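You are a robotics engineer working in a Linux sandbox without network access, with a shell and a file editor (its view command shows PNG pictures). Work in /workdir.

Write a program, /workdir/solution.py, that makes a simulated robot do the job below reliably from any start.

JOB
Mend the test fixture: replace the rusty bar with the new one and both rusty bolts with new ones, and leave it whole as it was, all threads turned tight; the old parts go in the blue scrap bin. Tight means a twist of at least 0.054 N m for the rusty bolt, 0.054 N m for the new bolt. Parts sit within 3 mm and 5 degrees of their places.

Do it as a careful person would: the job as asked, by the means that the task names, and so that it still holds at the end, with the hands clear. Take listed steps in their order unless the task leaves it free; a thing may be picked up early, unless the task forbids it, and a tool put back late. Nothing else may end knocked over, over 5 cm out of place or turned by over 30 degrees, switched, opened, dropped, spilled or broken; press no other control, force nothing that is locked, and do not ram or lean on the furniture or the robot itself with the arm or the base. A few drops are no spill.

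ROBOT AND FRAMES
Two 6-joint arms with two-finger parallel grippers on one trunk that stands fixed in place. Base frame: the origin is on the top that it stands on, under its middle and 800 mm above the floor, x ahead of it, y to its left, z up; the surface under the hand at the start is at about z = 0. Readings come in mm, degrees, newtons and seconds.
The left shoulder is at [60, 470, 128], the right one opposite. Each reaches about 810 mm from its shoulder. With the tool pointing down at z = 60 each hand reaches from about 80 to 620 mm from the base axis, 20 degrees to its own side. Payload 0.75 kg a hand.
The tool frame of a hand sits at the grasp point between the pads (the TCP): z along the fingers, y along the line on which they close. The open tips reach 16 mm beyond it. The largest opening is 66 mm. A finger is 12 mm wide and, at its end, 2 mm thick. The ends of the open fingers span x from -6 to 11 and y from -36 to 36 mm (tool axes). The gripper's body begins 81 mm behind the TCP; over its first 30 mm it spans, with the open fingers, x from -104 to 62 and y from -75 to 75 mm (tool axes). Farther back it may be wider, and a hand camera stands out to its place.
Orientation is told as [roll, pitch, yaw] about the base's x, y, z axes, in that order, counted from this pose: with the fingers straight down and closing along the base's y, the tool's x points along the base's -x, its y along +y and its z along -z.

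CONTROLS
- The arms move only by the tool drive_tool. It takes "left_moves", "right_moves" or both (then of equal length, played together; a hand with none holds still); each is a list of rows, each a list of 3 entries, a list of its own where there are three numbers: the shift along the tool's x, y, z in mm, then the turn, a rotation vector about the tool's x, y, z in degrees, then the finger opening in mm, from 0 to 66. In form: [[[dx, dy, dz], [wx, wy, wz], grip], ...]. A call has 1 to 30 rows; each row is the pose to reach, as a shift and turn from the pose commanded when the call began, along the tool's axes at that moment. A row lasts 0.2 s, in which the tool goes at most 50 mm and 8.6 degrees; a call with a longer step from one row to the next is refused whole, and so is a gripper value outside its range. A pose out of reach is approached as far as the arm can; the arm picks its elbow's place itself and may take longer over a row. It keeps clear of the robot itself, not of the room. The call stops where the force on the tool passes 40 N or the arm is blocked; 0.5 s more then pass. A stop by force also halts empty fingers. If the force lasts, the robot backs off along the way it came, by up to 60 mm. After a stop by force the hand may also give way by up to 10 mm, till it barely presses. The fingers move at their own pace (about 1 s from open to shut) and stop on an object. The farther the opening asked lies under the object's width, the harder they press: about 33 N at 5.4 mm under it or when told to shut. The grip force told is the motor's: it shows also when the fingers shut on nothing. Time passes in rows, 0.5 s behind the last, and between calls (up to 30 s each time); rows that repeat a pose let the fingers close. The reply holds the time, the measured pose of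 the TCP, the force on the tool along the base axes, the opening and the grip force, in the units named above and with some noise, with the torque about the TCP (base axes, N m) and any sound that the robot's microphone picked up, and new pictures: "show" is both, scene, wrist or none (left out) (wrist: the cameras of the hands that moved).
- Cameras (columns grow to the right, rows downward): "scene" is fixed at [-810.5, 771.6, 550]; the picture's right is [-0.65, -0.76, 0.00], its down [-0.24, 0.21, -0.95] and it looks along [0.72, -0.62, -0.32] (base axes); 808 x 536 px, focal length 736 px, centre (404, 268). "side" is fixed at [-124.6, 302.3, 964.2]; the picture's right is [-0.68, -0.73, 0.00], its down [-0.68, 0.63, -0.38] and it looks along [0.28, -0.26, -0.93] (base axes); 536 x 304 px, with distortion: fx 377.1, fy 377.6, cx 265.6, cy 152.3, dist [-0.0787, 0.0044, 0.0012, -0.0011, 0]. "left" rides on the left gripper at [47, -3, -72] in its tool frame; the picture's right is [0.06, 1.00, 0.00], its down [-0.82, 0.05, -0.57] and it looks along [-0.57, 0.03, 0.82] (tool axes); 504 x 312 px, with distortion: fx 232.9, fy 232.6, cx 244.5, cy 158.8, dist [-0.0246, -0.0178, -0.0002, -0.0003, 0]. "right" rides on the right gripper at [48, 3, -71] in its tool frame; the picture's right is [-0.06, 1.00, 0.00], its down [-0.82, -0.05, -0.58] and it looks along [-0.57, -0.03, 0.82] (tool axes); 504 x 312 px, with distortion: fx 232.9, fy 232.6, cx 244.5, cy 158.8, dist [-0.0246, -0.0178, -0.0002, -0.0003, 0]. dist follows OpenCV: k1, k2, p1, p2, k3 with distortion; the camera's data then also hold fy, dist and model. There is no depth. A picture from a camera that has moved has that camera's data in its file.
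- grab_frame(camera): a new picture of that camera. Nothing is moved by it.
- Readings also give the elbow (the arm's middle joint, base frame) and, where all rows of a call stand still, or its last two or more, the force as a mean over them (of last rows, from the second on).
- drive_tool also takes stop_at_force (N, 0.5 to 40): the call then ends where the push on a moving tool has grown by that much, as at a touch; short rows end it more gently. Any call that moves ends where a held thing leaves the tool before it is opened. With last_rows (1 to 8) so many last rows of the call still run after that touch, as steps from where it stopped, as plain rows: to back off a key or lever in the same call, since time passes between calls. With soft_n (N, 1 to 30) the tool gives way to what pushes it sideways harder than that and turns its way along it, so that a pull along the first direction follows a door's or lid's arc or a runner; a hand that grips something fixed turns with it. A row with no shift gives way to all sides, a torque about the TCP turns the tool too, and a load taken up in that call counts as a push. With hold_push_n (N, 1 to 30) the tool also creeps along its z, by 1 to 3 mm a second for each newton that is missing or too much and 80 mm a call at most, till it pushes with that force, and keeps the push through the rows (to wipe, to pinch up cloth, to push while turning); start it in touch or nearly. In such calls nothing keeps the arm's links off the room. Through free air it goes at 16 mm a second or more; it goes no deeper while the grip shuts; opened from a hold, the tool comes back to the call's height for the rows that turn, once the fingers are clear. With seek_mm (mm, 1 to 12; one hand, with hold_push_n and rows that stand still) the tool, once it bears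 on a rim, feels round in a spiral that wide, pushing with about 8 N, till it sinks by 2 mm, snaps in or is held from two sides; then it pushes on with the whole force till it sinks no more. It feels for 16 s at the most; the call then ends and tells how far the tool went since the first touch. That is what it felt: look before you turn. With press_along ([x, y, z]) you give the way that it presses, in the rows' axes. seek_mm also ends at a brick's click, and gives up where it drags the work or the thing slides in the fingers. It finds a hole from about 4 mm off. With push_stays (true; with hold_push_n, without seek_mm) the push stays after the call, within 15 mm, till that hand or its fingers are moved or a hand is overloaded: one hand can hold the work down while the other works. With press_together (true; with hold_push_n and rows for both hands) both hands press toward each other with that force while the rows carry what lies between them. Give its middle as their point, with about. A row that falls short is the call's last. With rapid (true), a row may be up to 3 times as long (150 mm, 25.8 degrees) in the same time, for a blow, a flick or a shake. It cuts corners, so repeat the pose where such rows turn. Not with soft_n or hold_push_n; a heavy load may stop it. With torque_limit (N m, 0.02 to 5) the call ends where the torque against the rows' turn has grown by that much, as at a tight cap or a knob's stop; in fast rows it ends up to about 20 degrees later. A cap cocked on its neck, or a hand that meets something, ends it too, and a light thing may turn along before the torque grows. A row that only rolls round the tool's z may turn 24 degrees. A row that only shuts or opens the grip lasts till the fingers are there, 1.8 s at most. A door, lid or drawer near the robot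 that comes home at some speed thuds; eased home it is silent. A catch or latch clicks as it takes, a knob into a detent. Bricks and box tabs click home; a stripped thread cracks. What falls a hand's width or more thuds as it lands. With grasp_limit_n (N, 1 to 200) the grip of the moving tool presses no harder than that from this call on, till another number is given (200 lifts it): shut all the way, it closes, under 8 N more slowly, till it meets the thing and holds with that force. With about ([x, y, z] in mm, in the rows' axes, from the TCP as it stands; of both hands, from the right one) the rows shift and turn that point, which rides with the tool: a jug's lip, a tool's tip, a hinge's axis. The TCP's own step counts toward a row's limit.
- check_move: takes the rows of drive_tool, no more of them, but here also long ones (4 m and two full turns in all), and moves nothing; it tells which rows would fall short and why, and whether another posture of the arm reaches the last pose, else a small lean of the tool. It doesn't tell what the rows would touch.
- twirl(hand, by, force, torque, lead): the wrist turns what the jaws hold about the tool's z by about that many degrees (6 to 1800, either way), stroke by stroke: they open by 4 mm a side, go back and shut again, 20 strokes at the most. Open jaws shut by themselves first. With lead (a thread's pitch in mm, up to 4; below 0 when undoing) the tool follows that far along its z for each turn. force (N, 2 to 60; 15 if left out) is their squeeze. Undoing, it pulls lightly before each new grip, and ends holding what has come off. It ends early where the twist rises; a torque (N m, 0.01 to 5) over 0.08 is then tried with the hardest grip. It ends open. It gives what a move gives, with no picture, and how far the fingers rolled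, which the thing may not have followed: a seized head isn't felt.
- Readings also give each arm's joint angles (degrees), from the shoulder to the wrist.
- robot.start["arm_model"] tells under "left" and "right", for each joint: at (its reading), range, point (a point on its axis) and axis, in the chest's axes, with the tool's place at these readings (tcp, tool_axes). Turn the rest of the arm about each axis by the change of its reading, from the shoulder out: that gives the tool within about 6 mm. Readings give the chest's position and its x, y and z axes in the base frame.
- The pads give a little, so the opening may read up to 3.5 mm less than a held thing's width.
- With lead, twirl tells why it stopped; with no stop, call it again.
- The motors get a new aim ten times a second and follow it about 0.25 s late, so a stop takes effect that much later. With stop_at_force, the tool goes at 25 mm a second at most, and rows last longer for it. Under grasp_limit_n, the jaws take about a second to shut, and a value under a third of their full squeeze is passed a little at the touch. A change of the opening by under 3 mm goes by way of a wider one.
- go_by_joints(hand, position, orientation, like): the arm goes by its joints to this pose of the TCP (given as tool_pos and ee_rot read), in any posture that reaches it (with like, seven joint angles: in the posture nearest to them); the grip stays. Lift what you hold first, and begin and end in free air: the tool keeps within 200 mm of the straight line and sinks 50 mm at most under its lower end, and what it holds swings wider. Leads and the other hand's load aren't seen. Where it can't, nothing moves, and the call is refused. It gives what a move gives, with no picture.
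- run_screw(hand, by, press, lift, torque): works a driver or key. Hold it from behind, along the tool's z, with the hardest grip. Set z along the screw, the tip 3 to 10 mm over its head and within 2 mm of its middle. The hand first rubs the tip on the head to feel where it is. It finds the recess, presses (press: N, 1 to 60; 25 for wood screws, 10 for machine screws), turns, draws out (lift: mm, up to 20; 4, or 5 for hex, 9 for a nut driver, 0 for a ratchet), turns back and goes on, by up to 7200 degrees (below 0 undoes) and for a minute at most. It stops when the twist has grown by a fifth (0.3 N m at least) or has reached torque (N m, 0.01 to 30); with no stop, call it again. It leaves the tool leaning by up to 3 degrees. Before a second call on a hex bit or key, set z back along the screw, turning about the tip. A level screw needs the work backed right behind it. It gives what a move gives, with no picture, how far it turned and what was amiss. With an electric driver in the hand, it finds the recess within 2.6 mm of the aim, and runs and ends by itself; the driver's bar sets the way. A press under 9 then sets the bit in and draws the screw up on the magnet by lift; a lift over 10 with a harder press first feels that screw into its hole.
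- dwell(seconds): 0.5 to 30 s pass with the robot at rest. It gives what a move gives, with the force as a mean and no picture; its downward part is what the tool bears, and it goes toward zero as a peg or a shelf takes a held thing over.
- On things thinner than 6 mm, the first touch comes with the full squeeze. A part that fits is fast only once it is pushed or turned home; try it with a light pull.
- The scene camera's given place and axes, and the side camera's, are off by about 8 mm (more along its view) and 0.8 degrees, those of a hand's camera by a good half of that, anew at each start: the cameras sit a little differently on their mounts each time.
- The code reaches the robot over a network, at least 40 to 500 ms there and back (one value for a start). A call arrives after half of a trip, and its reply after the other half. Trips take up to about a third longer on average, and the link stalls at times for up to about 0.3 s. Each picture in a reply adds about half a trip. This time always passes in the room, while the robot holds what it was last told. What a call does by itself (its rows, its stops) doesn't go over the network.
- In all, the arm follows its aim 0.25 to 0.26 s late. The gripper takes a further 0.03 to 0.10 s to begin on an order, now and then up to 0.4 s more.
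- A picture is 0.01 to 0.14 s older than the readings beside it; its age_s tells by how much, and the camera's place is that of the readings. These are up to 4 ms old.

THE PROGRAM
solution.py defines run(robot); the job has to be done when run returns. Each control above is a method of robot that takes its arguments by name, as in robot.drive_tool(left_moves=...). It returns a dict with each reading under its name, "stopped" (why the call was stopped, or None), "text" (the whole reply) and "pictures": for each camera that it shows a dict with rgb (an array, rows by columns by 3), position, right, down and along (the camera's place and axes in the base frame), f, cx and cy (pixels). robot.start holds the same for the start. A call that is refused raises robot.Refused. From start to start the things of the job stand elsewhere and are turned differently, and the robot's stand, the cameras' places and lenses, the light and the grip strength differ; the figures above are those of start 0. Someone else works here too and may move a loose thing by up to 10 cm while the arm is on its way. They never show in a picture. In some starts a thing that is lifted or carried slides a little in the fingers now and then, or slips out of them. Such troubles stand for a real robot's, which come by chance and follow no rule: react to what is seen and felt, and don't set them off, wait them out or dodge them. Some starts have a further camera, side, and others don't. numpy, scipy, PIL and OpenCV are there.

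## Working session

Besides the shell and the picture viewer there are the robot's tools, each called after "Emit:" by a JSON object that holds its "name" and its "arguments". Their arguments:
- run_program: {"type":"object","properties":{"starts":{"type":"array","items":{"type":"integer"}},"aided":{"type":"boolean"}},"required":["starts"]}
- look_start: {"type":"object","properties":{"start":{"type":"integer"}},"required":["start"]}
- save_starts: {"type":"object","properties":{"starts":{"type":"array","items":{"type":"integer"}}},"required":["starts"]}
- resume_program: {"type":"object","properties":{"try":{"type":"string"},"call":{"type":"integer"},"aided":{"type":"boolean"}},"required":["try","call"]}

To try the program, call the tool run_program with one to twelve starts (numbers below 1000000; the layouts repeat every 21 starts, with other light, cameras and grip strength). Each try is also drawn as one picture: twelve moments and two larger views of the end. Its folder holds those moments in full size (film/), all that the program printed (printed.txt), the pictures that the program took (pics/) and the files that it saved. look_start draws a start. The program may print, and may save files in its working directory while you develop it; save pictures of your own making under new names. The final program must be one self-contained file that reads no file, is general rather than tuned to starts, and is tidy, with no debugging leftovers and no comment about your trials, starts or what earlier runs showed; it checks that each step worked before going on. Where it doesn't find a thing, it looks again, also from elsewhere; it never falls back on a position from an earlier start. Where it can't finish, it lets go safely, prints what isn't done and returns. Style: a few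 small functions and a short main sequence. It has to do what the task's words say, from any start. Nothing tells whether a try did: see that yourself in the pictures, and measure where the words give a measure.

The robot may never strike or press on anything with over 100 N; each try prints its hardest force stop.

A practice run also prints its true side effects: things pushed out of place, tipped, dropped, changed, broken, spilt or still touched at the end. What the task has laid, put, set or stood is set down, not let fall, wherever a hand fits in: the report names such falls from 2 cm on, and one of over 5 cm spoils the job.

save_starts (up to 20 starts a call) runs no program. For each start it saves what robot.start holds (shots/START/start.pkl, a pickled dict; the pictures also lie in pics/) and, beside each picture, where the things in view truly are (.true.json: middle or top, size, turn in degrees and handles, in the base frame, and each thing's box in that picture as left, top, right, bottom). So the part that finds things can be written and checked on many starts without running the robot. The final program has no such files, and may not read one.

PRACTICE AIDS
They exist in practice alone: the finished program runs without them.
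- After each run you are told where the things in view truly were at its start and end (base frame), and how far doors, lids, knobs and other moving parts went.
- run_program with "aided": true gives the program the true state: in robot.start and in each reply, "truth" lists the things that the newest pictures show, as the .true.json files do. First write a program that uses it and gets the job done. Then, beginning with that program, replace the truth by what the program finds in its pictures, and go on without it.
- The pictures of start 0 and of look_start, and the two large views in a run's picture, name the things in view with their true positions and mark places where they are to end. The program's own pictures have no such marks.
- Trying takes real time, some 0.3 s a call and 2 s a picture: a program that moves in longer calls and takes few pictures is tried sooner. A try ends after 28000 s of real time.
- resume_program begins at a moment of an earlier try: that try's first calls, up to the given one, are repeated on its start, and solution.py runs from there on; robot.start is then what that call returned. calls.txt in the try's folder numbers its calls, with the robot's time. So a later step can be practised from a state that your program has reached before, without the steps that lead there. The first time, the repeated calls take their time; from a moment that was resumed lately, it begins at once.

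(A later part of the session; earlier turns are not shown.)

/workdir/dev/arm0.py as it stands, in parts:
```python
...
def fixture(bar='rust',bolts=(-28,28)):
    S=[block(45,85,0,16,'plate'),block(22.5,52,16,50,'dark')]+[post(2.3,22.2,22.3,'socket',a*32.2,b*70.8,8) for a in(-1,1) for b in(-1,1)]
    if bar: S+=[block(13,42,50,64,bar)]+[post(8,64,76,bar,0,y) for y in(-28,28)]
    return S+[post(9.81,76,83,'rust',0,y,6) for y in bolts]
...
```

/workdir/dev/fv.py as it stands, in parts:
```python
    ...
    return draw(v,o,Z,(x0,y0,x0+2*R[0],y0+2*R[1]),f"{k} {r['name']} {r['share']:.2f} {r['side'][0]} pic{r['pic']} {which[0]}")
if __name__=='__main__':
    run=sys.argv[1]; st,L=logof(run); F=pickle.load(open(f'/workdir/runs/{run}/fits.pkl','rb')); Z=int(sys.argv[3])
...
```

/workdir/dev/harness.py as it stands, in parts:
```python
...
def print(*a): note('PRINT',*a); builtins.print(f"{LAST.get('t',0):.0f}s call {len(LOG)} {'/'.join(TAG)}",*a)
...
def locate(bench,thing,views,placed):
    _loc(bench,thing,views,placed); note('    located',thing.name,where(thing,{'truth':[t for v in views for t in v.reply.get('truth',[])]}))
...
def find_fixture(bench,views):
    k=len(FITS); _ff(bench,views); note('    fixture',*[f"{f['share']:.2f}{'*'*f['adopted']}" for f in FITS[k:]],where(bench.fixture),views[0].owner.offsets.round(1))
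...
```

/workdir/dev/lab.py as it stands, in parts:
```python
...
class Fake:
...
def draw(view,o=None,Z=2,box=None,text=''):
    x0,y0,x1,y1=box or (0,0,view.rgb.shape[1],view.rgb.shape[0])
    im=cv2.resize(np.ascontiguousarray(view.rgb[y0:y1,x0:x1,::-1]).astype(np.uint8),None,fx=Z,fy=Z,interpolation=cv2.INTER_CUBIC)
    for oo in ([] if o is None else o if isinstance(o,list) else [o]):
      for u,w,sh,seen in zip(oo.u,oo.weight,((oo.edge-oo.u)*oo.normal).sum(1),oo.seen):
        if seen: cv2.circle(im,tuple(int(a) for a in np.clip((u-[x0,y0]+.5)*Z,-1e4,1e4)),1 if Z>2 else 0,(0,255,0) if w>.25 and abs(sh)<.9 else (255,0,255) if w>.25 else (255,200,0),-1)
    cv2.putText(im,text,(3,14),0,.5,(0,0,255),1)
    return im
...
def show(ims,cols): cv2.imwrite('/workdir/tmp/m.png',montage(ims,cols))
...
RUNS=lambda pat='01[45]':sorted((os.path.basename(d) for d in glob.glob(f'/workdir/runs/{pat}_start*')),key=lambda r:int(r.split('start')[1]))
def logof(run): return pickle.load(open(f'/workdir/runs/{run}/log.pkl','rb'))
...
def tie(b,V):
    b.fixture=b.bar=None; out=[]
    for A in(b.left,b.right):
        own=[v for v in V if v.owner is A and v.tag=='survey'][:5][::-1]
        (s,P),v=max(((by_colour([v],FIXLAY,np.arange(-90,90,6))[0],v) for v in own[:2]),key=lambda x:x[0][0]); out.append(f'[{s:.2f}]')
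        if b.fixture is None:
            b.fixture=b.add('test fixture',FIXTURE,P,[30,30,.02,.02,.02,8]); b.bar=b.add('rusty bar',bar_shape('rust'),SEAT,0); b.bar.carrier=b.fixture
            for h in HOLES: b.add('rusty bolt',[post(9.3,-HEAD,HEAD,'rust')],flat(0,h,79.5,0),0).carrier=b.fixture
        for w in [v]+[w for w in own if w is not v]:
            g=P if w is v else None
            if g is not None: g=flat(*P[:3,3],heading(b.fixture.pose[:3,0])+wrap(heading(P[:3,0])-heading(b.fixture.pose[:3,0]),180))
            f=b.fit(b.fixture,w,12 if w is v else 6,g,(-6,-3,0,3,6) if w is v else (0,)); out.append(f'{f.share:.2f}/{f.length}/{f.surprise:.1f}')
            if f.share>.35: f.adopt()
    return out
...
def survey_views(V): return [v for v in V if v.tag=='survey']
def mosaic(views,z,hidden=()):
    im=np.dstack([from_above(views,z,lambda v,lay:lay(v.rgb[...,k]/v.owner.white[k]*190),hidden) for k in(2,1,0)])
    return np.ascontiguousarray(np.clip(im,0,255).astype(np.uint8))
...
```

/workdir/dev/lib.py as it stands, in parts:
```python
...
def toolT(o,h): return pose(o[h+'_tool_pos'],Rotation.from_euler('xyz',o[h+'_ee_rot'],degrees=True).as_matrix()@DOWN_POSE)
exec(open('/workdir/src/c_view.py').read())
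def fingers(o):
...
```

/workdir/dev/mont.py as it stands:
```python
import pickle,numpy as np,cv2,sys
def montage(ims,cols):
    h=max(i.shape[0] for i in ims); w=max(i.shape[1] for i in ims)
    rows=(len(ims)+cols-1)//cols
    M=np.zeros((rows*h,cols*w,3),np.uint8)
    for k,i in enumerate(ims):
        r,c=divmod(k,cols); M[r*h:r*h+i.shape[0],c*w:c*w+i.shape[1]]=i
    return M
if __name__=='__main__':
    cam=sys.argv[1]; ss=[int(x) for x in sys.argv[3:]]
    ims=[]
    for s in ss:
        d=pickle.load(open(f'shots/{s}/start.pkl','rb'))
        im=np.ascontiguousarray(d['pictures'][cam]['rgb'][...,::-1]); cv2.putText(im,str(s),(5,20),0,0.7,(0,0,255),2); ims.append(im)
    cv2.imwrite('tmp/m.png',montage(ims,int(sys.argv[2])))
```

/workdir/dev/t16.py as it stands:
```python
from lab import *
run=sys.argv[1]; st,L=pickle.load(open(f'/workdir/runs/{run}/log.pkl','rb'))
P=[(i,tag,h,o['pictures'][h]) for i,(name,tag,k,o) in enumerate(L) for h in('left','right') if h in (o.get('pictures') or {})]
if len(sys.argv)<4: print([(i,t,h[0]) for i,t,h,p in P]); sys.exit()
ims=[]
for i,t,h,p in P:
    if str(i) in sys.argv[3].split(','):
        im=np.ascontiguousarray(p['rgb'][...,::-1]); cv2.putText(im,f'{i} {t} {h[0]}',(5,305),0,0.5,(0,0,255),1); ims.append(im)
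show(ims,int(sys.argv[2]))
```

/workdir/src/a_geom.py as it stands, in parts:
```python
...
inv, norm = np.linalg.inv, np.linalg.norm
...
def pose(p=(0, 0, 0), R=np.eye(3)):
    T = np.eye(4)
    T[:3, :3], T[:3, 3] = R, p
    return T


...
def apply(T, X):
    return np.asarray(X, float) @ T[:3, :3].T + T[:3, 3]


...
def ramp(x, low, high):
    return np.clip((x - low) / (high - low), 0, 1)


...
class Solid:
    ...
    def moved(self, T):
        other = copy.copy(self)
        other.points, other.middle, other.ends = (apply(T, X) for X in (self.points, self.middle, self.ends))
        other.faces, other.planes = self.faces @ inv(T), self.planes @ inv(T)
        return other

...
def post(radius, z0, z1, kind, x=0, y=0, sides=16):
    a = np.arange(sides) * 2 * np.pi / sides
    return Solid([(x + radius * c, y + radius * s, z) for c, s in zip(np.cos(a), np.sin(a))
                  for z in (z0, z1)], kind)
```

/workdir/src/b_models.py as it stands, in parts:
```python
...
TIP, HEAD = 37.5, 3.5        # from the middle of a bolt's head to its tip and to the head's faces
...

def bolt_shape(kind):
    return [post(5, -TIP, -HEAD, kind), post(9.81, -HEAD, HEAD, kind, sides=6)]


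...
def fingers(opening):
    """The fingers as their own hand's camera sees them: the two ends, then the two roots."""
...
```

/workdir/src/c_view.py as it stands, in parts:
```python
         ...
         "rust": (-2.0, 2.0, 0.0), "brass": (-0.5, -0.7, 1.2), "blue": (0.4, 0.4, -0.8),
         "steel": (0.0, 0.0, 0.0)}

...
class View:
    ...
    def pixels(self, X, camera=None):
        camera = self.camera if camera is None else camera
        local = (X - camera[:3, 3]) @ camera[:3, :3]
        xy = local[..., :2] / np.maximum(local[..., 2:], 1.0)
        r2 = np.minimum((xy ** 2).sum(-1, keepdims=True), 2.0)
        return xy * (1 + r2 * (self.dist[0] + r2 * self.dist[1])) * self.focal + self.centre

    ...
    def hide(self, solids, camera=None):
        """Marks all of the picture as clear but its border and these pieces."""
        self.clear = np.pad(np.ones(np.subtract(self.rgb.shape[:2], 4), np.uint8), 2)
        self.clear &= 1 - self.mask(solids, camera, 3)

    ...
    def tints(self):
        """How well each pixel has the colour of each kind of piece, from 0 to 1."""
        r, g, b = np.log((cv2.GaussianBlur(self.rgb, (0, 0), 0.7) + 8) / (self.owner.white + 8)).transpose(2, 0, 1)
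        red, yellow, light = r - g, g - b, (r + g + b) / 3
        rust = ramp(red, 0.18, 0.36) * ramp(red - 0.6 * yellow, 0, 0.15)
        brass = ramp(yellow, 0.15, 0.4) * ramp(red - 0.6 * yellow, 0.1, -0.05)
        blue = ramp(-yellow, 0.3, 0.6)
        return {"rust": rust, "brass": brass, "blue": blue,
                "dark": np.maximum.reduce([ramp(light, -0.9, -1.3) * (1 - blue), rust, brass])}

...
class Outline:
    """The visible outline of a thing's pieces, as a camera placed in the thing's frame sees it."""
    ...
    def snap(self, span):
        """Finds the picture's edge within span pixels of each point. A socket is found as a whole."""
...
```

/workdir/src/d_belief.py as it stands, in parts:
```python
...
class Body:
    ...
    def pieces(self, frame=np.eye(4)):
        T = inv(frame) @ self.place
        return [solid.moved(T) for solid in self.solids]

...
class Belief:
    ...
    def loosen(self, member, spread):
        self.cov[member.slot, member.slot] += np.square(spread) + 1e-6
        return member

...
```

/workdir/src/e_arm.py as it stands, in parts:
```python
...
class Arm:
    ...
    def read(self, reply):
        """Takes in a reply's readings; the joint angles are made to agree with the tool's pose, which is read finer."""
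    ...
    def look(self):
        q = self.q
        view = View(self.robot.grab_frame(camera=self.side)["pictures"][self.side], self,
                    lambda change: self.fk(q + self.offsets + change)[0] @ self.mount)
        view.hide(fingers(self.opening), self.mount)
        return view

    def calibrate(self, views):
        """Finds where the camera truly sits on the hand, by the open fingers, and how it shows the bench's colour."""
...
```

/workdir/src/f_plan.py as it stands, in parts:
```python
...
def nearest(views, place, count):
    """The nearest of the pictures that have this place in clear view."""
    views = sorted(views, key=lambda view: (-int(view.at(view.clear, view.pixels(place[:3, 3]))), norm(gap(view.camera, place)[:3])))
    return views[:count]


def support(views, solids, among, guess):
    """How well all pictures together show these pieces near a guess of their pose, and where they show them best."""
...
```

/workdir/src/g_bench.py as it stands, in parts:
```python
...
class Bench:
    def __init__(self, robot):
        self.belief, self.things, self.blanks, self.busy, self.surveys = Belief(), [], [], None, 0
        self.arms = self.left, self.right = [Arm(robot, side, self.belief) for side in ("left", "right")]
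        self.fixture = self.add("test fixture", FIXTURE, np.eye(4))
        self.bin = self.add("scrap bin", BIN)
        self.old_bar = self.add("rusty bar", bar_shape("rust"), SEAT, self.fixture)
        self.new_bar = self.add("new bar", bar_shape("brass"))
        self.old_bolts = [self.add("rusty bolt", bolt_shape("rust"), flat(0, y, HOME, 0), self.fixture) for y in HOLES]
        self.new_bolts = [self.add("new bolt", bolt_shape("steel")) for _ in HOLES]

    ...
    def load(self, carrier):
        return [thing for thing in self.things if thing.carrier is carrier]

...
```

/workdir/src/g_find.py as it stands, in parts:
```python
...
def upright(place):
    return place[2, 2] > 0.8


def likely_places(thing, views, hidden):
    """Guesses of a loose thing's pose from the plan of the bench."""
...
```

```bash
cd /workdir && cut -c1-260 runs/017_start17/out.txt | grep -v "   go \|settle"
```

```text
 449.2    6 seek hover 0 0 [0.6 0.2 0.4] [ 1.  2. -3.] [([117.0, -71.0, 69.0], 91.0, 1), ([119.0, -71.0, 27.0], -89.0, 0)]
 450.9    7   low [ 0.9  1.4 -1.7] [-0. -3. -1.] [([118.0, -70.0, 67.0], 91.0, 1), ([119.0, -71.0, 27.0], -89.0, 0)]
 466.5    8   ! [] ['stopped in row 2 (right hand): it sank and bears again, or is held from two sides; the commanded pose is now the measured one']
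 466.5    8   after 15.6 [ 2.1 -0.3 -5.4] [-0.  2.  0.] [([119.0, -71.0, 64.0], 92.0, 0), ([119.0, -71.0, 27.0], -89.0, 0)]
 466.5    8     stopped in row 2 (right hand): it sank and bears again, or is held from two sides; the commanded pose is now the measured one ["right joints allow a turn about the tool's z of: [200.0, -150.0]", 'the right tool went since the first touch: [0.8,
 474.6   13 seek hover -1.5 0 [-1.1 -0.7  1. ] [ 1. -1. -4.] [([116.0, -72.0, 70.0], 90.0, 1), ([119.0, -71.0, 27.0], -89.0, 0)]
 476.3   14   low [-1.5  0.1 -1.7] [-0. -2. -2.] [([115.0, -71.0, 67.0], 91.0, 1), ([119.0, -71.0, 27.0], -89.0, 0)]
 494.0   15   after 17.7 [ 1.6  0.3 -5.1] [ 0. -7.  2.] [([119.0, -71.0, 64.0], 92.0, 2), ([119.0, -71.0, 27.0], -89.0, 0)]
 494.0   15      ["right joints allow a turn about the tool's z of: [190.0, -150.0]", 'the right tool went since the first touch: [3.2, -0.5, -3.0]']
 502.1   20 seek hover 5 0 [ 4.3 -0.9 -1.3] [ 1.  5. -3.] [([121.0, -72.0, 68.0], 91.0, 1), ([119.0, -71.0, 27.0], -89.0, 0)]
 503.6   21   low [ 4.7  0.5 -2.3] [-1. -1.  1.] [([122.0, -70.0, 67.0], 91.0, 0), ([119.0, -71.0, 27.0], -89.0, 0)]
 521.2   22   after 17.6 [ 1.5 -0.8 -5.4] [ 4. 14.  0.] [([118.0, -72.0, 64.0], 91.0, 1), ([119.0, -71.0, 27.0], -89.0, 0)]
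 521.2   22      ["right joints allow a turn about the tool's z of: [190.0, -150.0]", 'the right tool went since the first touch: [-3.5, -1.3, -3.4]']
 529.2   27 seek hover 2 3 [ 0.   2.6 -0.3] [-1.  1. -2.] [([117.0, -69.0, 69.0], 91.0, 0), ([119.0, -71.0, 27.0], -89.0, 0)]
 531.0   28   low [ 0.8  4.  -2.3] [-0.  3.  1.] [([118.0, -67.0, 67.0], 91.0, 0), ([119.0, -71.0, 27.0], -89.0, 0)]
 548.5   29   after 17.5 [ 2.  -0.1 -4.7] [-5. -1.  5.] [([119.0, -71.0, 65.0], 92.0, 3), ([119.0, -71.0, 27.0], -89.0, 0)]
 548.5   29      ["right joints allow a turn about the tool's z of: [200.0, -150.0]", 'the right tool went since the first touch: [0.3, -5.4, -1.7]']
 556.5   34 seek hover 2 -3 [ 7.3 -4.6 -0.1] [ 1.  3. -4.] [([124.0, -76.0, 70.0], 90.0, 2), ([119.0, -71.0, 27.0], -89.0, 0)]
 558.2   35   low [ 5.6 -3.9 -2.2] [ 2.  2. -0.] [([122.0, -75.0, 68.0], 90.0, 1), ([119.0, -71.0, 27.0], -89.0, 0)]
 575.8   36   after 17.6 [ 1.6 -7.9 -5.2] [ 3. -4.  4.] [([118.0, -78.0, 65.0], 90.0, 3), ([119.0, -71.0, 27.0], -89.0, 0)]
 575.8   36      ["right joints allow a turn about the tool's z of: [190.0, -150.0]", 'the right tool went since the first touch: [-3.9, -6.3, -2.9]']
 583.9   41 seek hover -1 3 [-5.1  1.2 -0.7] [-2. -9. -3.] [([112.0, -70.0, 69.0], 91.0, 5), ([119.0, -71.0, 27.0], -89.0, 0)]
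 585.7   42   low [-4.3  1.7 -2.6] [ -3. -17.   9.] [([113.0, -70.0, 68.0], 91.0, 5), ([119.0, -71.0, 27.0], -89.0, 0)]
 598.0   43   after 12.3 [-16.6  -5.4  -3.1] [ 1. -6.  4.] [([100.0, -76.0, 68.0], 90.0, 2), ([119.0, -71.0, 27.0], -89.0, 0)]
 598.0   43      ["right joints allow a turn about the tool's z of: [190.0, -160.0]", 'the right tool went since the first touch: [-12.5, -6.8, -0.2]']
 606.8   48 seek hover 2 0 [ 1.1  0.2 -0.6] [ 0.  2. -4.] [([118.0, -71.0, 70.0], 91.0, 4), ([119.0, -71.0, 27.0], -89.0, 0)]
 608.4   49   low [ 2.3  0.5 -2.8] [ 0.  2. -3.] [([120.0, -71.0, 68.0], 92.0, 3), ([119.0, -71.0, 27.0], -89.0, 0)]
 626.1   50   after 17.7 [ 1.7 -1.5 -5. ] [ 1. 23. -1.] [([119.0, -73.0, 66.0], 91.0, 0), ([119.0, -72.0, 27.0], -89.0, 0)]
 626.1   50      ["right joints allow a turn about the tool's z of: [200.0, -150.0]", 'the right tool went since the first touch: [-0.6, -2.4, -0.9]']
 634.1   55 wiggle hover 0 0 [ 0.7 -2.9  0.4] [-1. -1. -1.] [([118.0, -74.0, 70.0], 91.0, 10), ([119.0, -72.0, 27.0], -89.0, 0)]
 636.1   56   low [ 0.7 -1.5 -3.9] [0. 3. 4.] [([118.0, -72.0, 67.0], 91.0, 1), ([119.0, -72.0, 27.0], -89.0, 0)]
 642.7   57   after [ 0.3 -1.5 -4.2] [-0. -0.  7.] [([117.0, -72.0, 67.0], 91.0, 2), ([119.0, -72.0, 27.0], -89.0, 0)]
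 650.6   62 wiggle hover -1.5 0 [-1.2 -2.  -1.1] [-1. -1. -3.] [([116.0, -73.0, 70.0], 91.0, 3), ([119.0, -72.0, 27.0], -89.0, 0)]
 652.4   63   low [-1.4 -1.  -4.6] [-1. -2.  6.] [([116.0, -72.0, 67.0], 91.0, 1), ([119.0, -72.0, 27.0], -89.0, 0)]
 658.9   64   after [-1.  -1.6 -4.8] [0. 0. 5.] [([116.0, -72.0, 67.0], 91.0, 1), ([119.0, -72.0, 27.0], -89.0, 0)]
 667.2   69 wiggle hover 5 0 [ 4.  -1.1 -0.2] [ 1.  2. -2.] [([121.0, -72.0, 71.0], 91.0, 1), ([119.0, -72.0, 27.0], -89.0, 0)]
 669.2   70   low [ 5.   1.1 -4.4] [1. 4. 2.] [([122.0, -70.0, 67.0], 91.0, 0), ([119.0, -72.0, 27.0], -89.0, 0)]
 675.8   71   after [ 4.4 -0.2 -4.7] [-0. -0.  1.] [([121.0, -71.0, 67.0], 91.0, 0), ([119.0, -72.0, 27.0], -89.0, 0)]
 682.1   75 wiggle hover 2 3 [2.  3.3 0.6] [ 2.  4. -3.] [([119.0, -68.0, 72.0], 91.0, 1), ([119.0, -72.0, 27.0], -89.0, 0)]
 684.1   76   low [ 1.6  2.3 -5.5] [ 0. -2. -1.] [([118.0, -69.0, 66.0], 91.0, 1), ([119.0, -72.0, 27.0], -89.0, 0)]
 690.8   77   after [ 2.4  2.7 -5.1] [0. 2. 1.] [([119.0, -68.0, 66.0], 91.0, 2), ([119.0, -72.0, 27.0], -89.0, 0)]
 698.8   82 wiggle hover 2 -3 [ 2.3 -3.6 -0.2] [ 0. -0. -2.] [([119.0, -75.0, 71.0], 91.0, 1), ([119.0, -72.0, 27.0], -89.0, 0)]
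 700.5   83   low [ 2.  -2.9 -5.3] [-0.  0.  0.] [([119.0, -74.0, 66.0], 91.0, 1), ([119.0, -72.0, 27.0], -89.0, 0)]
 707.1   84   after [ 2.  -3.5 -5.5] [-0.  0.  2.] [([119.0, -74.0, 66.0], 91.0, 1), ([119.0, -72.0, 27.0], -89.0, 0)]
 715.4   89 wiggle hover -1 3 [-1.7  2.5  0.6] [-1.  0. -4.] [([115.0, -68.0, 72.0], 91.0, 2), ([119.0, -72.0, 27.0], -89.0, 0)]
 717.4   90   low [-1.5  3.3 -4.5] [-1. -1.  0.] [([115.0, -68.0, 67.0], 91.0, 0), ([119.0, -72.0, 27.0], -89.0, 0)]
 723.9   91   after [-0.1  3.4 -4.5] [-0.  1.  2.] [([117.0, -67.0, 67.0], 91.0, 0), ([119.0, -72.0, 27.0], -89.0, 0)]
 730.3   95 wiggle hover 2 0 [1.7 0.3 0.9] [ 1.  2. -2.] [([119.0, -71.0, 73.0], 91.0, 1), ([119.0, -72.0, 27.0], -89.0, 0)]
 732.3   96   low [ 1.8  1.6 -4.8] [1. 1. 0.] [([118.0, -69.0, 67.0], 91.0, 0), ([119.0, -72.0, 27.0], -89.0, 0)]
 738.9   97   after [ 2.3 -0.8 -5.5] [ 0. -2.  0.] [([119.0, -72.0, 66.0], 91.0, 0), ([119.0, -72.0, 27.0], -89.0, 0)]
 740.6   98 cpu 2
```

```bash
cd /workdir/dev && python t16.py 016_start17 3 197,201,211,214,229,231
```

```text
(no output)
```

View /workdir/tmp/m.png

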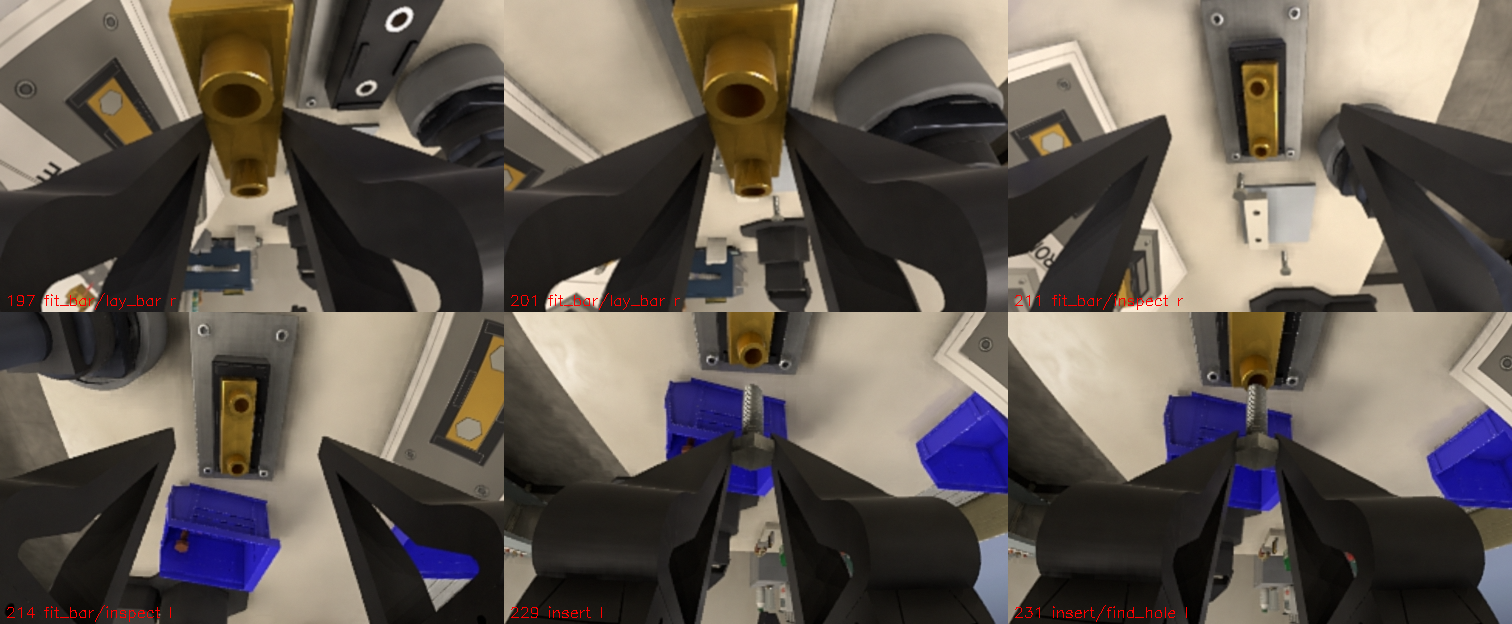

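```bash
cd /workdir && python - <<'EOF'
import re
s=open('dev/lab.py').read()
s=s[:s.index('FIXLAY=')]+s[s.index('def mosaic'):]+'''
def replay_survey(run,which=0):
    """bench with calibrated arms and the fixture found; views of that survey"""
    st,L=logof(run); b=Bench(Fake(st)); last=st; V=[]; groups=[]; prev=None
    for i,(name,tag,k,o) in enumerate(L):
        if 'right_tool_pos' in o: last=o
        if tag!='survey' : prev=None; continue
        for A in b.arms:
            if A.side in (o.get('pictures') or {}):
                if prev is None: groups.append([])
                prev=1; A.read(last); A.robot.pic=o['pictures'][A.side]; v=A.look(); v.index=i; v.truth=o.get('truth'); groups[-1].append(v)
    f=f'/workdir/tmp/sv_{run}.pkl'
    if not os.path.exists(f):
        b.belief.loosen(b.fixture,[100,100,0,0,0,30])
        for A in b.arms:
            own=[v for v in groups[0] if v.owner is A][:5]; A.calibrate(own); find_fixture(b,own)
        pickle.dump(([(A.mount,A.white,A.offsets) for A in b.arms],b.fixture.pose,b.belief.cov[:-12,:-12]),open(f,'wb'))
        return replay_survey(run,which)
    S,b.fixture.pose,b.belief.cov=pickle.load(open(f,'rb'))
    for A,x in zip(b.arms,S): A.mount,A.white,A.offsets=x
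    for v in groups[which]: v.hide(fingers(66),v.owner.mount)
    return b,groups[which]
def start_truth(run):
    st,L=logof(run); T={}
    for o in [st]+[l[3] for l in L if l[1]=='survey'][:24]:
        for t in o.get('truth',[]):
            if 'centre' in t and all(norm(np.subtract(t['centre'],u['centre']))>5 for u in T.get(t['name'],[])): T.setdefault(t['name'],[]).append(t)
    return T
'''
open('dev/lab.py','w').write(s)
EOF
cat > dev/t33.py <<'EOF'
from lab import *
ims=[]
for run in RUNS('01[456]'):
    b,V=replay_survey(run); T=start_truth(run); off=b.fixture.pose[:2,3]-T['test fixture'][0]['centre'][:2]
    for t in T['new bolt']:
        P=pose(np.r_[t['centre'][:2]+off,t['centre'][2]])
        row=[]
        for v in nearest(V,P,3):
            c=v.pixels(P[:3,3]).round().astype(int); x0=int(np.clip(c[0]-22,0,460)); y0=int(np.clip(c[1]-30,0,252))
            row.append(draw(v,None,2,(x0,y0,x0+44,y0+60),run.split('start')[1]))
        ims.append(np.hstack(row))
show(ims,6)
EOF
cd dev && time python t33.py
```

```text
real	3m37.823s
user	3m35.961s
sys	0m1.368s
```

View /workdir/tmp/m.png

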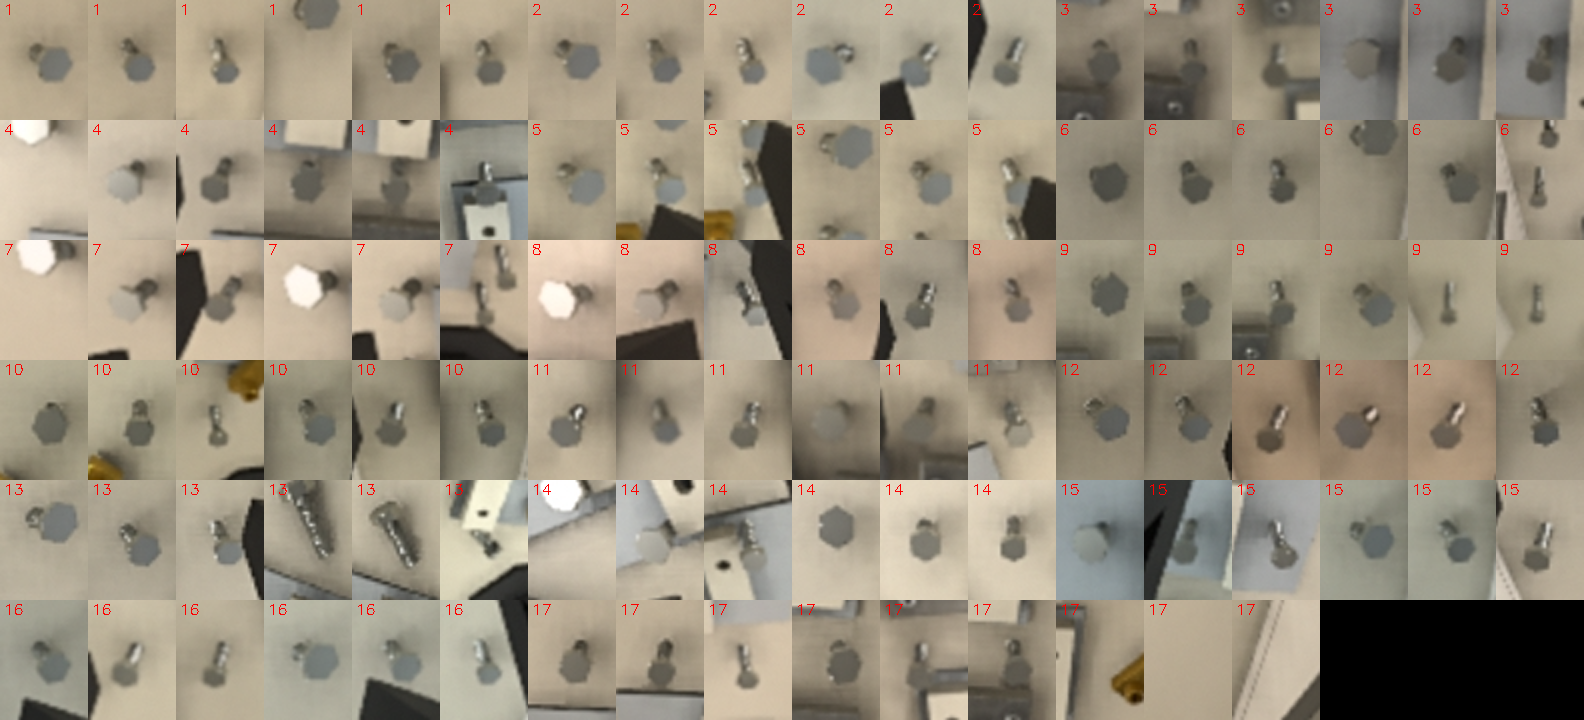

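```bash
cd /workdir && sed -i "s/\[l\[3\] for l in L if l\[1\]=='survey'\]\[:24\]/[l[3] for l in L[:30] if l[1]=='survey']/" dev/lab.py && cat > dev/t34.py <<'EOF'
from lab import *
from multiprocessing import Pool
def one(run):
    b,V=replay_survey(run); T=start_truth(run); off=b.fixture.pose[:2,3]-T['test fixture'][0]['centre'][:2]
    placed=[b.fixture,*b.load(b.fixture)]
    for t in(b.bin,b.new_bar): locate(b,t,V,placed); placed.append(t)
    hidden=[p for o in placed for p in o.pieces()]; bolt=b.new_bolts[0]; out=[]
    for g in likely_places(bolt,V,hidden):
        s,P=support(V,bolt.solids,hidden,g)
        true=any(norm(P[:2,3]-off-t['centre'][:2])<15 and upright(P)==(t['tilt']<45) for t in T['new bolt'])
        out.append((s,true,P))
    out.sort(key=lambda o:-o[0]); seen=[]; txt=''
    for s,true,P in out:
        if all(norm(P[:2,3]-Q[:2,3])>12 or upright(P)!=upright(Q) for Q in seen) and len(seen)<6:
            seen.append(P); txt+=f" {'T' if true else 'f'}{'' if upright(P) else 'L'}{s:.2f}({P[0,3]:.0f},{P[1,3]:.0f},{P[2,3]:.0f})"
    return run[4:]+txt+f" | board {T['spares board'][0]['centre'][:2] if 'spares board' in T else ''}"
if __name__=='__main__':
    cv2.setNumThreads(1)
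    with Pool(2) as p: print('\n'.join(p.map(one,RUNS('01[456]'),1)))
EOF
cd dev && time OMP_NUM_THREADS=1 OPENBLAS_NUM_THREADS=1 python t34.py
```

```text
start1 T0.59(196,136,38) T0.58(216,224,38) fL0.37(314,125,11) fL0.32(142,214,7) f0.30(310,112,48) fL0.28(92,322,11) | board [73.0, 242.0]
start2 T0.57(218,218,38) T0.52(230,-138,36) fL0.32(194,155,7) f0.31(328,76,46) fL0.28(326,58,11) fL0.26(323,16,11) | board [130.0, 112.0]
start3 T0.46(95,142,44) T0.44(158,40,36) fL0.35(284,112,11) fL0.33(150,191,11) f0.31(284,102,48) fL0.31(280,248,9) | board [100.0, 130.0]
start4 T0.58(56,254,36) T0.46(126,58,36) fL0.38(149,78,9) f0.33(101,-379,36) fL0.29(306,6,7) fL0.29(106,192,11) | board [100.0, 130.0]
start5 T0.51(220,186,36) T0.43(232,142,36) fL0.34(329,65,7) fL0.31(160,292,7) fL0.31(164,178,7) f0.31(324,58,46) | board [113.0, 229.0]
start6 T0.65(180,230,36) T0.53(202,330,40) f0.35(275,210,46) fL0.35(136,284,7) fL0.33(276,131,7) fL0.32(108,168,7) | board [72.0, 233.0]
start7 T0.55(26,238,36) T0.48(38,294,38) f0.36(270,198,40) f0.34(260,192,44) fL0.30(154,174,7) fL0.30(260,202,7) | board [100.0, 230.0]
start8 T0.58(214,24,36) T0.47(26,89,36) fL0.38(161,170,9) fL0.37(162,68,7) f0.30(102,-382,36) f0.30(322,-38,36) | board [110.0, 122.0]
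start9 T0.59(173,154,38) T0.44(220,323,38) f0.34(326,131,46) fL0.32(119,188,9) fL0.31(326,140,11) f0.31(329,71,48) | board [51.0, 221.0]
start10 T0.64(125,262,38) T0.55(203,8,36) fL0.37(178,167,7) fL0.34(143,166,9) f0.30(214,-220,38) fL0.28(246,102,9) | board [116.0, 121.0]
start11 T0.57(206,-36,36) T0.40(78,53,36) fL0.38(126,204,11) fL0.29(161,232,11) f0.29(312,100,48) f0.29(294,236,48) | board [131.0, 155.0]
start12 T0.58(210,-52,36) T0.55(220,65,38) fL0.37(174,118,7) fL0.29(134,124,11) f0.28(332,-10,36) f0.26(282,172,36) | board [130.0, 62.0]
start13 T0.60(227,106,36) fL0.42(126,328,7) fL0.32(162,266,7) fL0.31(328,185,7) fL0.31(130,276,11) TL0.30(143,299,7) | board [96.0, 221.0]
start14 T0.60(137,236,38) T0.35(58,107,46) fL0.35(98,119,7) f0.30(312,66,48) fL0.27(89,152,7) f0.27(208,240,36) | board [26.0, 153.0]
start15 T0.55(222,77,36) T0.47(72,136,44) fL0.36(154,179,7) f0.34(170,-360,36) fL0.31(120,186,9) f0.30(317,-42,40) | board [92.0, 140.0]
start16 T0.55(227,29,36) T0.49(230,155,36) fL0.35(162,168,7) f0.33(330,70,44) fL0.32(130,164,11) f0.31(125,318,36) | board [105.0, 118.0]
start17 T0.61(96,236,40) T0.43(158,48,36) fL0.39(161,185,7) fL0.34(161,77,9) fL0.32(96,206,11) fL0.32(128,185,7) | board [100.0, 130.0]
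real	2m35.298s
user	4m46.190s
sys	0m5.134s
```

```bash
cd /workdir && cat > dev/t35.py <<'EOF'
from lab import *
from multiprocessing import Pool
def one(run):
    b,V=replay_survey(run); T=start_truth(run); off=b.fixture.pose[:2,3]-T['test fixture'][0]['centre'][:2]
    placed=[b.fixture,*b.load(b.fixture)]
    for t in(b.bin,b.new_bar): locate(b,t,V,placed); placed.append(t)
    hidden=[p for o in placed for p in o.pieces()]; bolt=b.new_bolts[0]; out=[]
    for g in likely_places(bolt,V,hidden):
        s,P=support(V,bolt.solids,hidden,g)
        true=any(norm(P[:2,3]-off-t['centre'][:2])<22 and upright(P)==(t['tilt']<45) for t in T['new bolt'])
        out.append((s,true,P))
    pickle.dump((b.bin.pose,b.new_bar.pose,out),open(f'/workdir/tmp/cand_{run}.pkl','wb'))
    out.sort(key=lambda o:-o[0]); ims=[]
    for s,true,P in [o for o in out if not upright(o[2]) and o[2][0,3]<260][:2]+[o for o in out if not upright(o[2]) and o[1]][:2]:
        row=[]
        for v in nearest(V,P,2):
            c=v.pixels(apply(P,(0,0,-15))).round().astype(int); x0=int(np.clip(c[0]-35,0,434)); y0=int(np.clip(c[1]-35,0,242))
            row.append(draw(v,Outline([p.moved(P) for p in bolt.solids],v,v.camera).snap(2),3,(x0,y0,x0+70,y0+70),f"{run.split('start')[1]} {s:.2f} {true}"))
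        ims.append(np.hstack(row))
    return ims
if __name__=='__main__':
    cv2.setNumThreads(1)
    with Pool(2) as p: show(sum(p.map(one,[r for r in RUNS('01[456]') if r.split('start')[1] in '13 4 8 11 17'.split()],1),[]),4)
EOF
cd dev && export OMP_NUM_THREADS=1 OPENBLAS_NUM_THREADS=1; time python t35.py
```

```text
real	0m56.389s
user	1m32.113s
sys	0m1.997s
```

View /workdir/tmp/m.png

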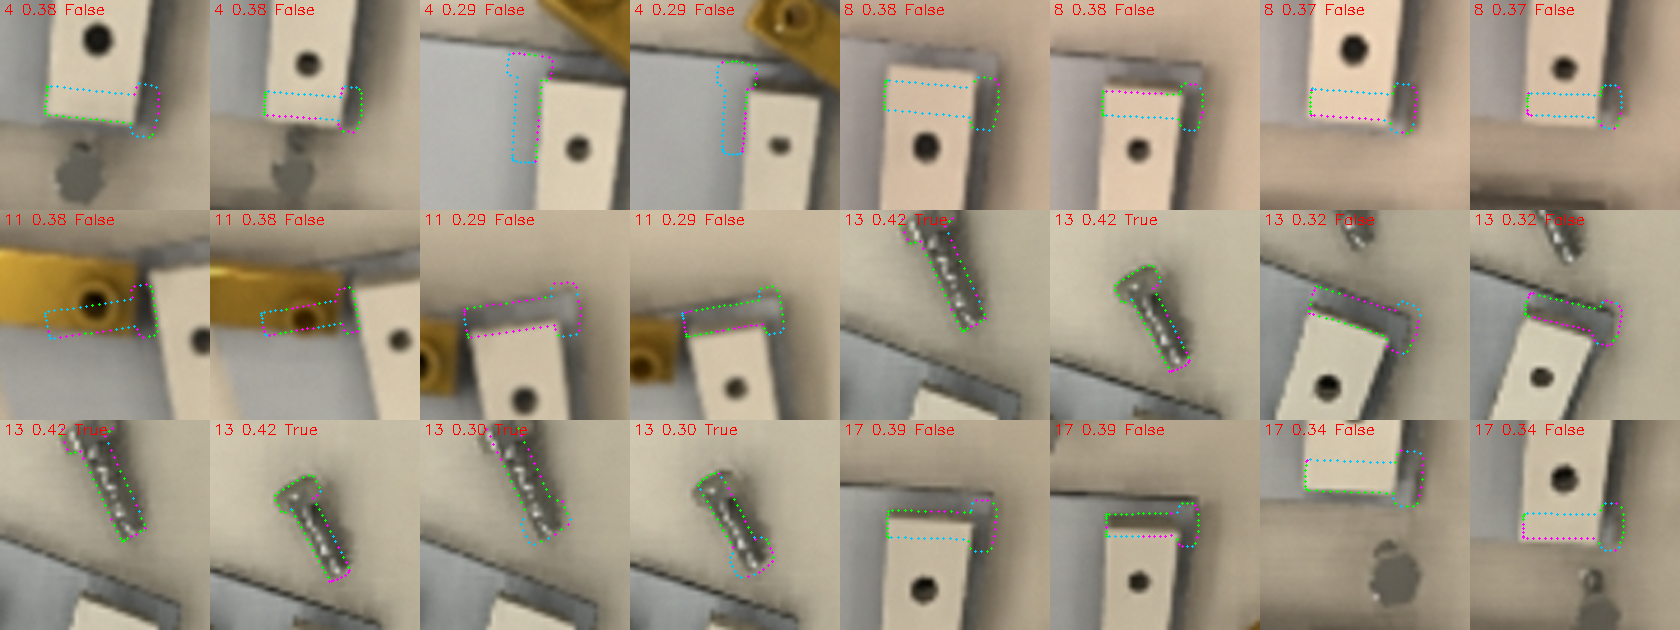

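```bash
cd /workdir && cp -r src tmp/src_016 && python - <<'EOF'
import re
def sub(f,a,b):
    s=open(f).read(); assert a in s,(f,a); open(f,'w').write(s.replace(a,b))
sub('src/c_view.py','''         "steel": (0.0, 0.0, 0.0)}''','''         "steel": (0.0, 0.0, 0.0), "thread": (0.0, 0.0, 0.0)}''')
sub('src/c_view.py','''        return {"rust": rust, "brass": brass, "blue": blue,
''','''        steel = 1 - np.maximum.reduce([rust, brass, blue])
        return {"rust": rust, "brass": brass, "blue": blue, "steel": steel, "thread": steel * ramp(light, -0.05, -0.3),
''')
sub('src/b_models.py','''def bolt_shape(kind):
    return [post(5, -TIP, -HEAD, kind), post(9.81, -HEAD, HEAD, kind, sides=6)]''','''def bolt_shape(shank, head):
    return [post(5, -TIP, -HEAD, shank), post(9.81, -HEAD, HEAD, head, sides=6)]''')
sub('src/g_bench.py','bolt_shape("rust")','bolt_shape("rust", "rust")')
sub('src/g_bench.py','bolt_shape("steel")','bolt_shape("thread", "steel")')
sub('dev/t34.py',"<15 and","<(15 if upright(P) else 22) and")
EOF
cd dev && export OMP_NUM_THREADS=1 OPENBLAS_NUM_THREADS=1; time python t34.py; python fv.py 016_start17 4 5 181,191,233,235,237,239,241,183
```

```text
start1 T0.56(196,136,38) T0.55(216,224,38) fL0.30(316,124,7) fL0.28(142,214,7) f0.28(311,113,48) fL0.26(92,323,11) | board [73.0, 242.0]
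start2 T0.54(218,218,38) T0.47(230,-138,36) f0.28(328,76,46) fL0.26(328,56,9) fL0.25(323,16,11) fL0.24(328,96,9) | board [130.0, 112.0]
start3 T0.45(95,142,44) T0.41(158,40,36) fL0.36(150,194,7) fL0.30(284,112,11) f0.30(284,102,48) fL0.29(280,250,11) | board [100.0, 130.0]
start4 T0.57(56,254,36) T0.41(126,58,36) f0.29(101,-379,36) f0.27(305,50,38) fL0.26(150,80,7) f0.25(268,191,40) | board [100.0, 130.0]
start5 T0.50(220,186,36) T0.41(232,142,36) fL0.33(328,65,7) fL0.31(166,173,7) f0.28(323,58,48) fL0.26(160,293,11) | board [113.0, 229.0]
start6 T0.61(180,230,36) T0.49(202,330,40) fL0.33(110,170,11) f0.31(280,209,38) fL0.30(134,284,7) fL0.26(276,130,7) | board [72.0, 233.0]
start7 T0.52(26,238,36) T0.47(36,294,36) fL0.30(155,167,7) f0.29(262,192,44) fL0.28(258,203,9) fL0.27(275,338,7) | board [100.0, 230.0]
start8 T0.54(214,24,36) T0.44(24,89,36) f0.28(102,-382,36) fL0.26(161,176,7) fL0.26(162,68,7) f0.25(292,174,38) | board [110.0, 122.0]
start9 T0.56(173,154,38) T0.42(220,323,38) f0.31(328,71,48) f0.31(323,131,48) fL0.30(328,140,7) fL0.29(119,188,9) | board [51.0, 221.0]
start10 T0.61(125,262,38) T0.51(203,8,36) fL0.25(178,170,7) f0.25(282,36,44) fL0.25(144,168,7) f0.24(281,200,44) | board [116.0, 121.0]
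start11 T0.55(206,-36,36) T0.39(78,53,36) fL0.29(126,204,11) f0.27(312,100,48) fL0.26(161,232,11) f0.26(294,236,48) | board [131.0, 155.0]
start12 T0.53(210,-52,36) T0.52(220,65,38) fL0.28(174,119,7) fL0.26(134,124,11) f0.26(296,200,44) f0.25(282,172,36) | board [130.0, 62.0]
start13 T0.57(227,106,36) TL0.39(126,328,7) fL0.30(328,185,7) f0.29(324,112,48) f0.29(323,172,48) TL0.28(143,299,7) | board [96.0, 221.0]
start14 T0.58(137,236,38) T0.35(58,107,46) fL0.32(98,119,7) f0.27(314,66,46) fL0.26(89,154,9) f0.25(310,230,48) | board [26.0, 153.0]
start15 T0.52(221,77,38) T0.45(72,136,44) fL0.28(155,185,7) f0.26(318,-42,36) fL0.25(122,192,7) f0.24(287,173,48) | board [92.0, 140.0]
start16 T0.51(227,29,36) T0.46(230,155,38) f0.30(329,70,46) fL0.27(330,89,7) fL0.26(162,168,7) f0.26(329,5,44) | board [105.0, 118.0]
start17 T0.57(96,236,40) T0.40(158,48,36) fL0.31(161,185,7) fL0.27(96,204,11) fL0.27(128,191,7) f0.23(328,166,46) | board [100.0, 130.0]
real	2m39.311s
user	4m55.808s
sys	0m4.333s
```

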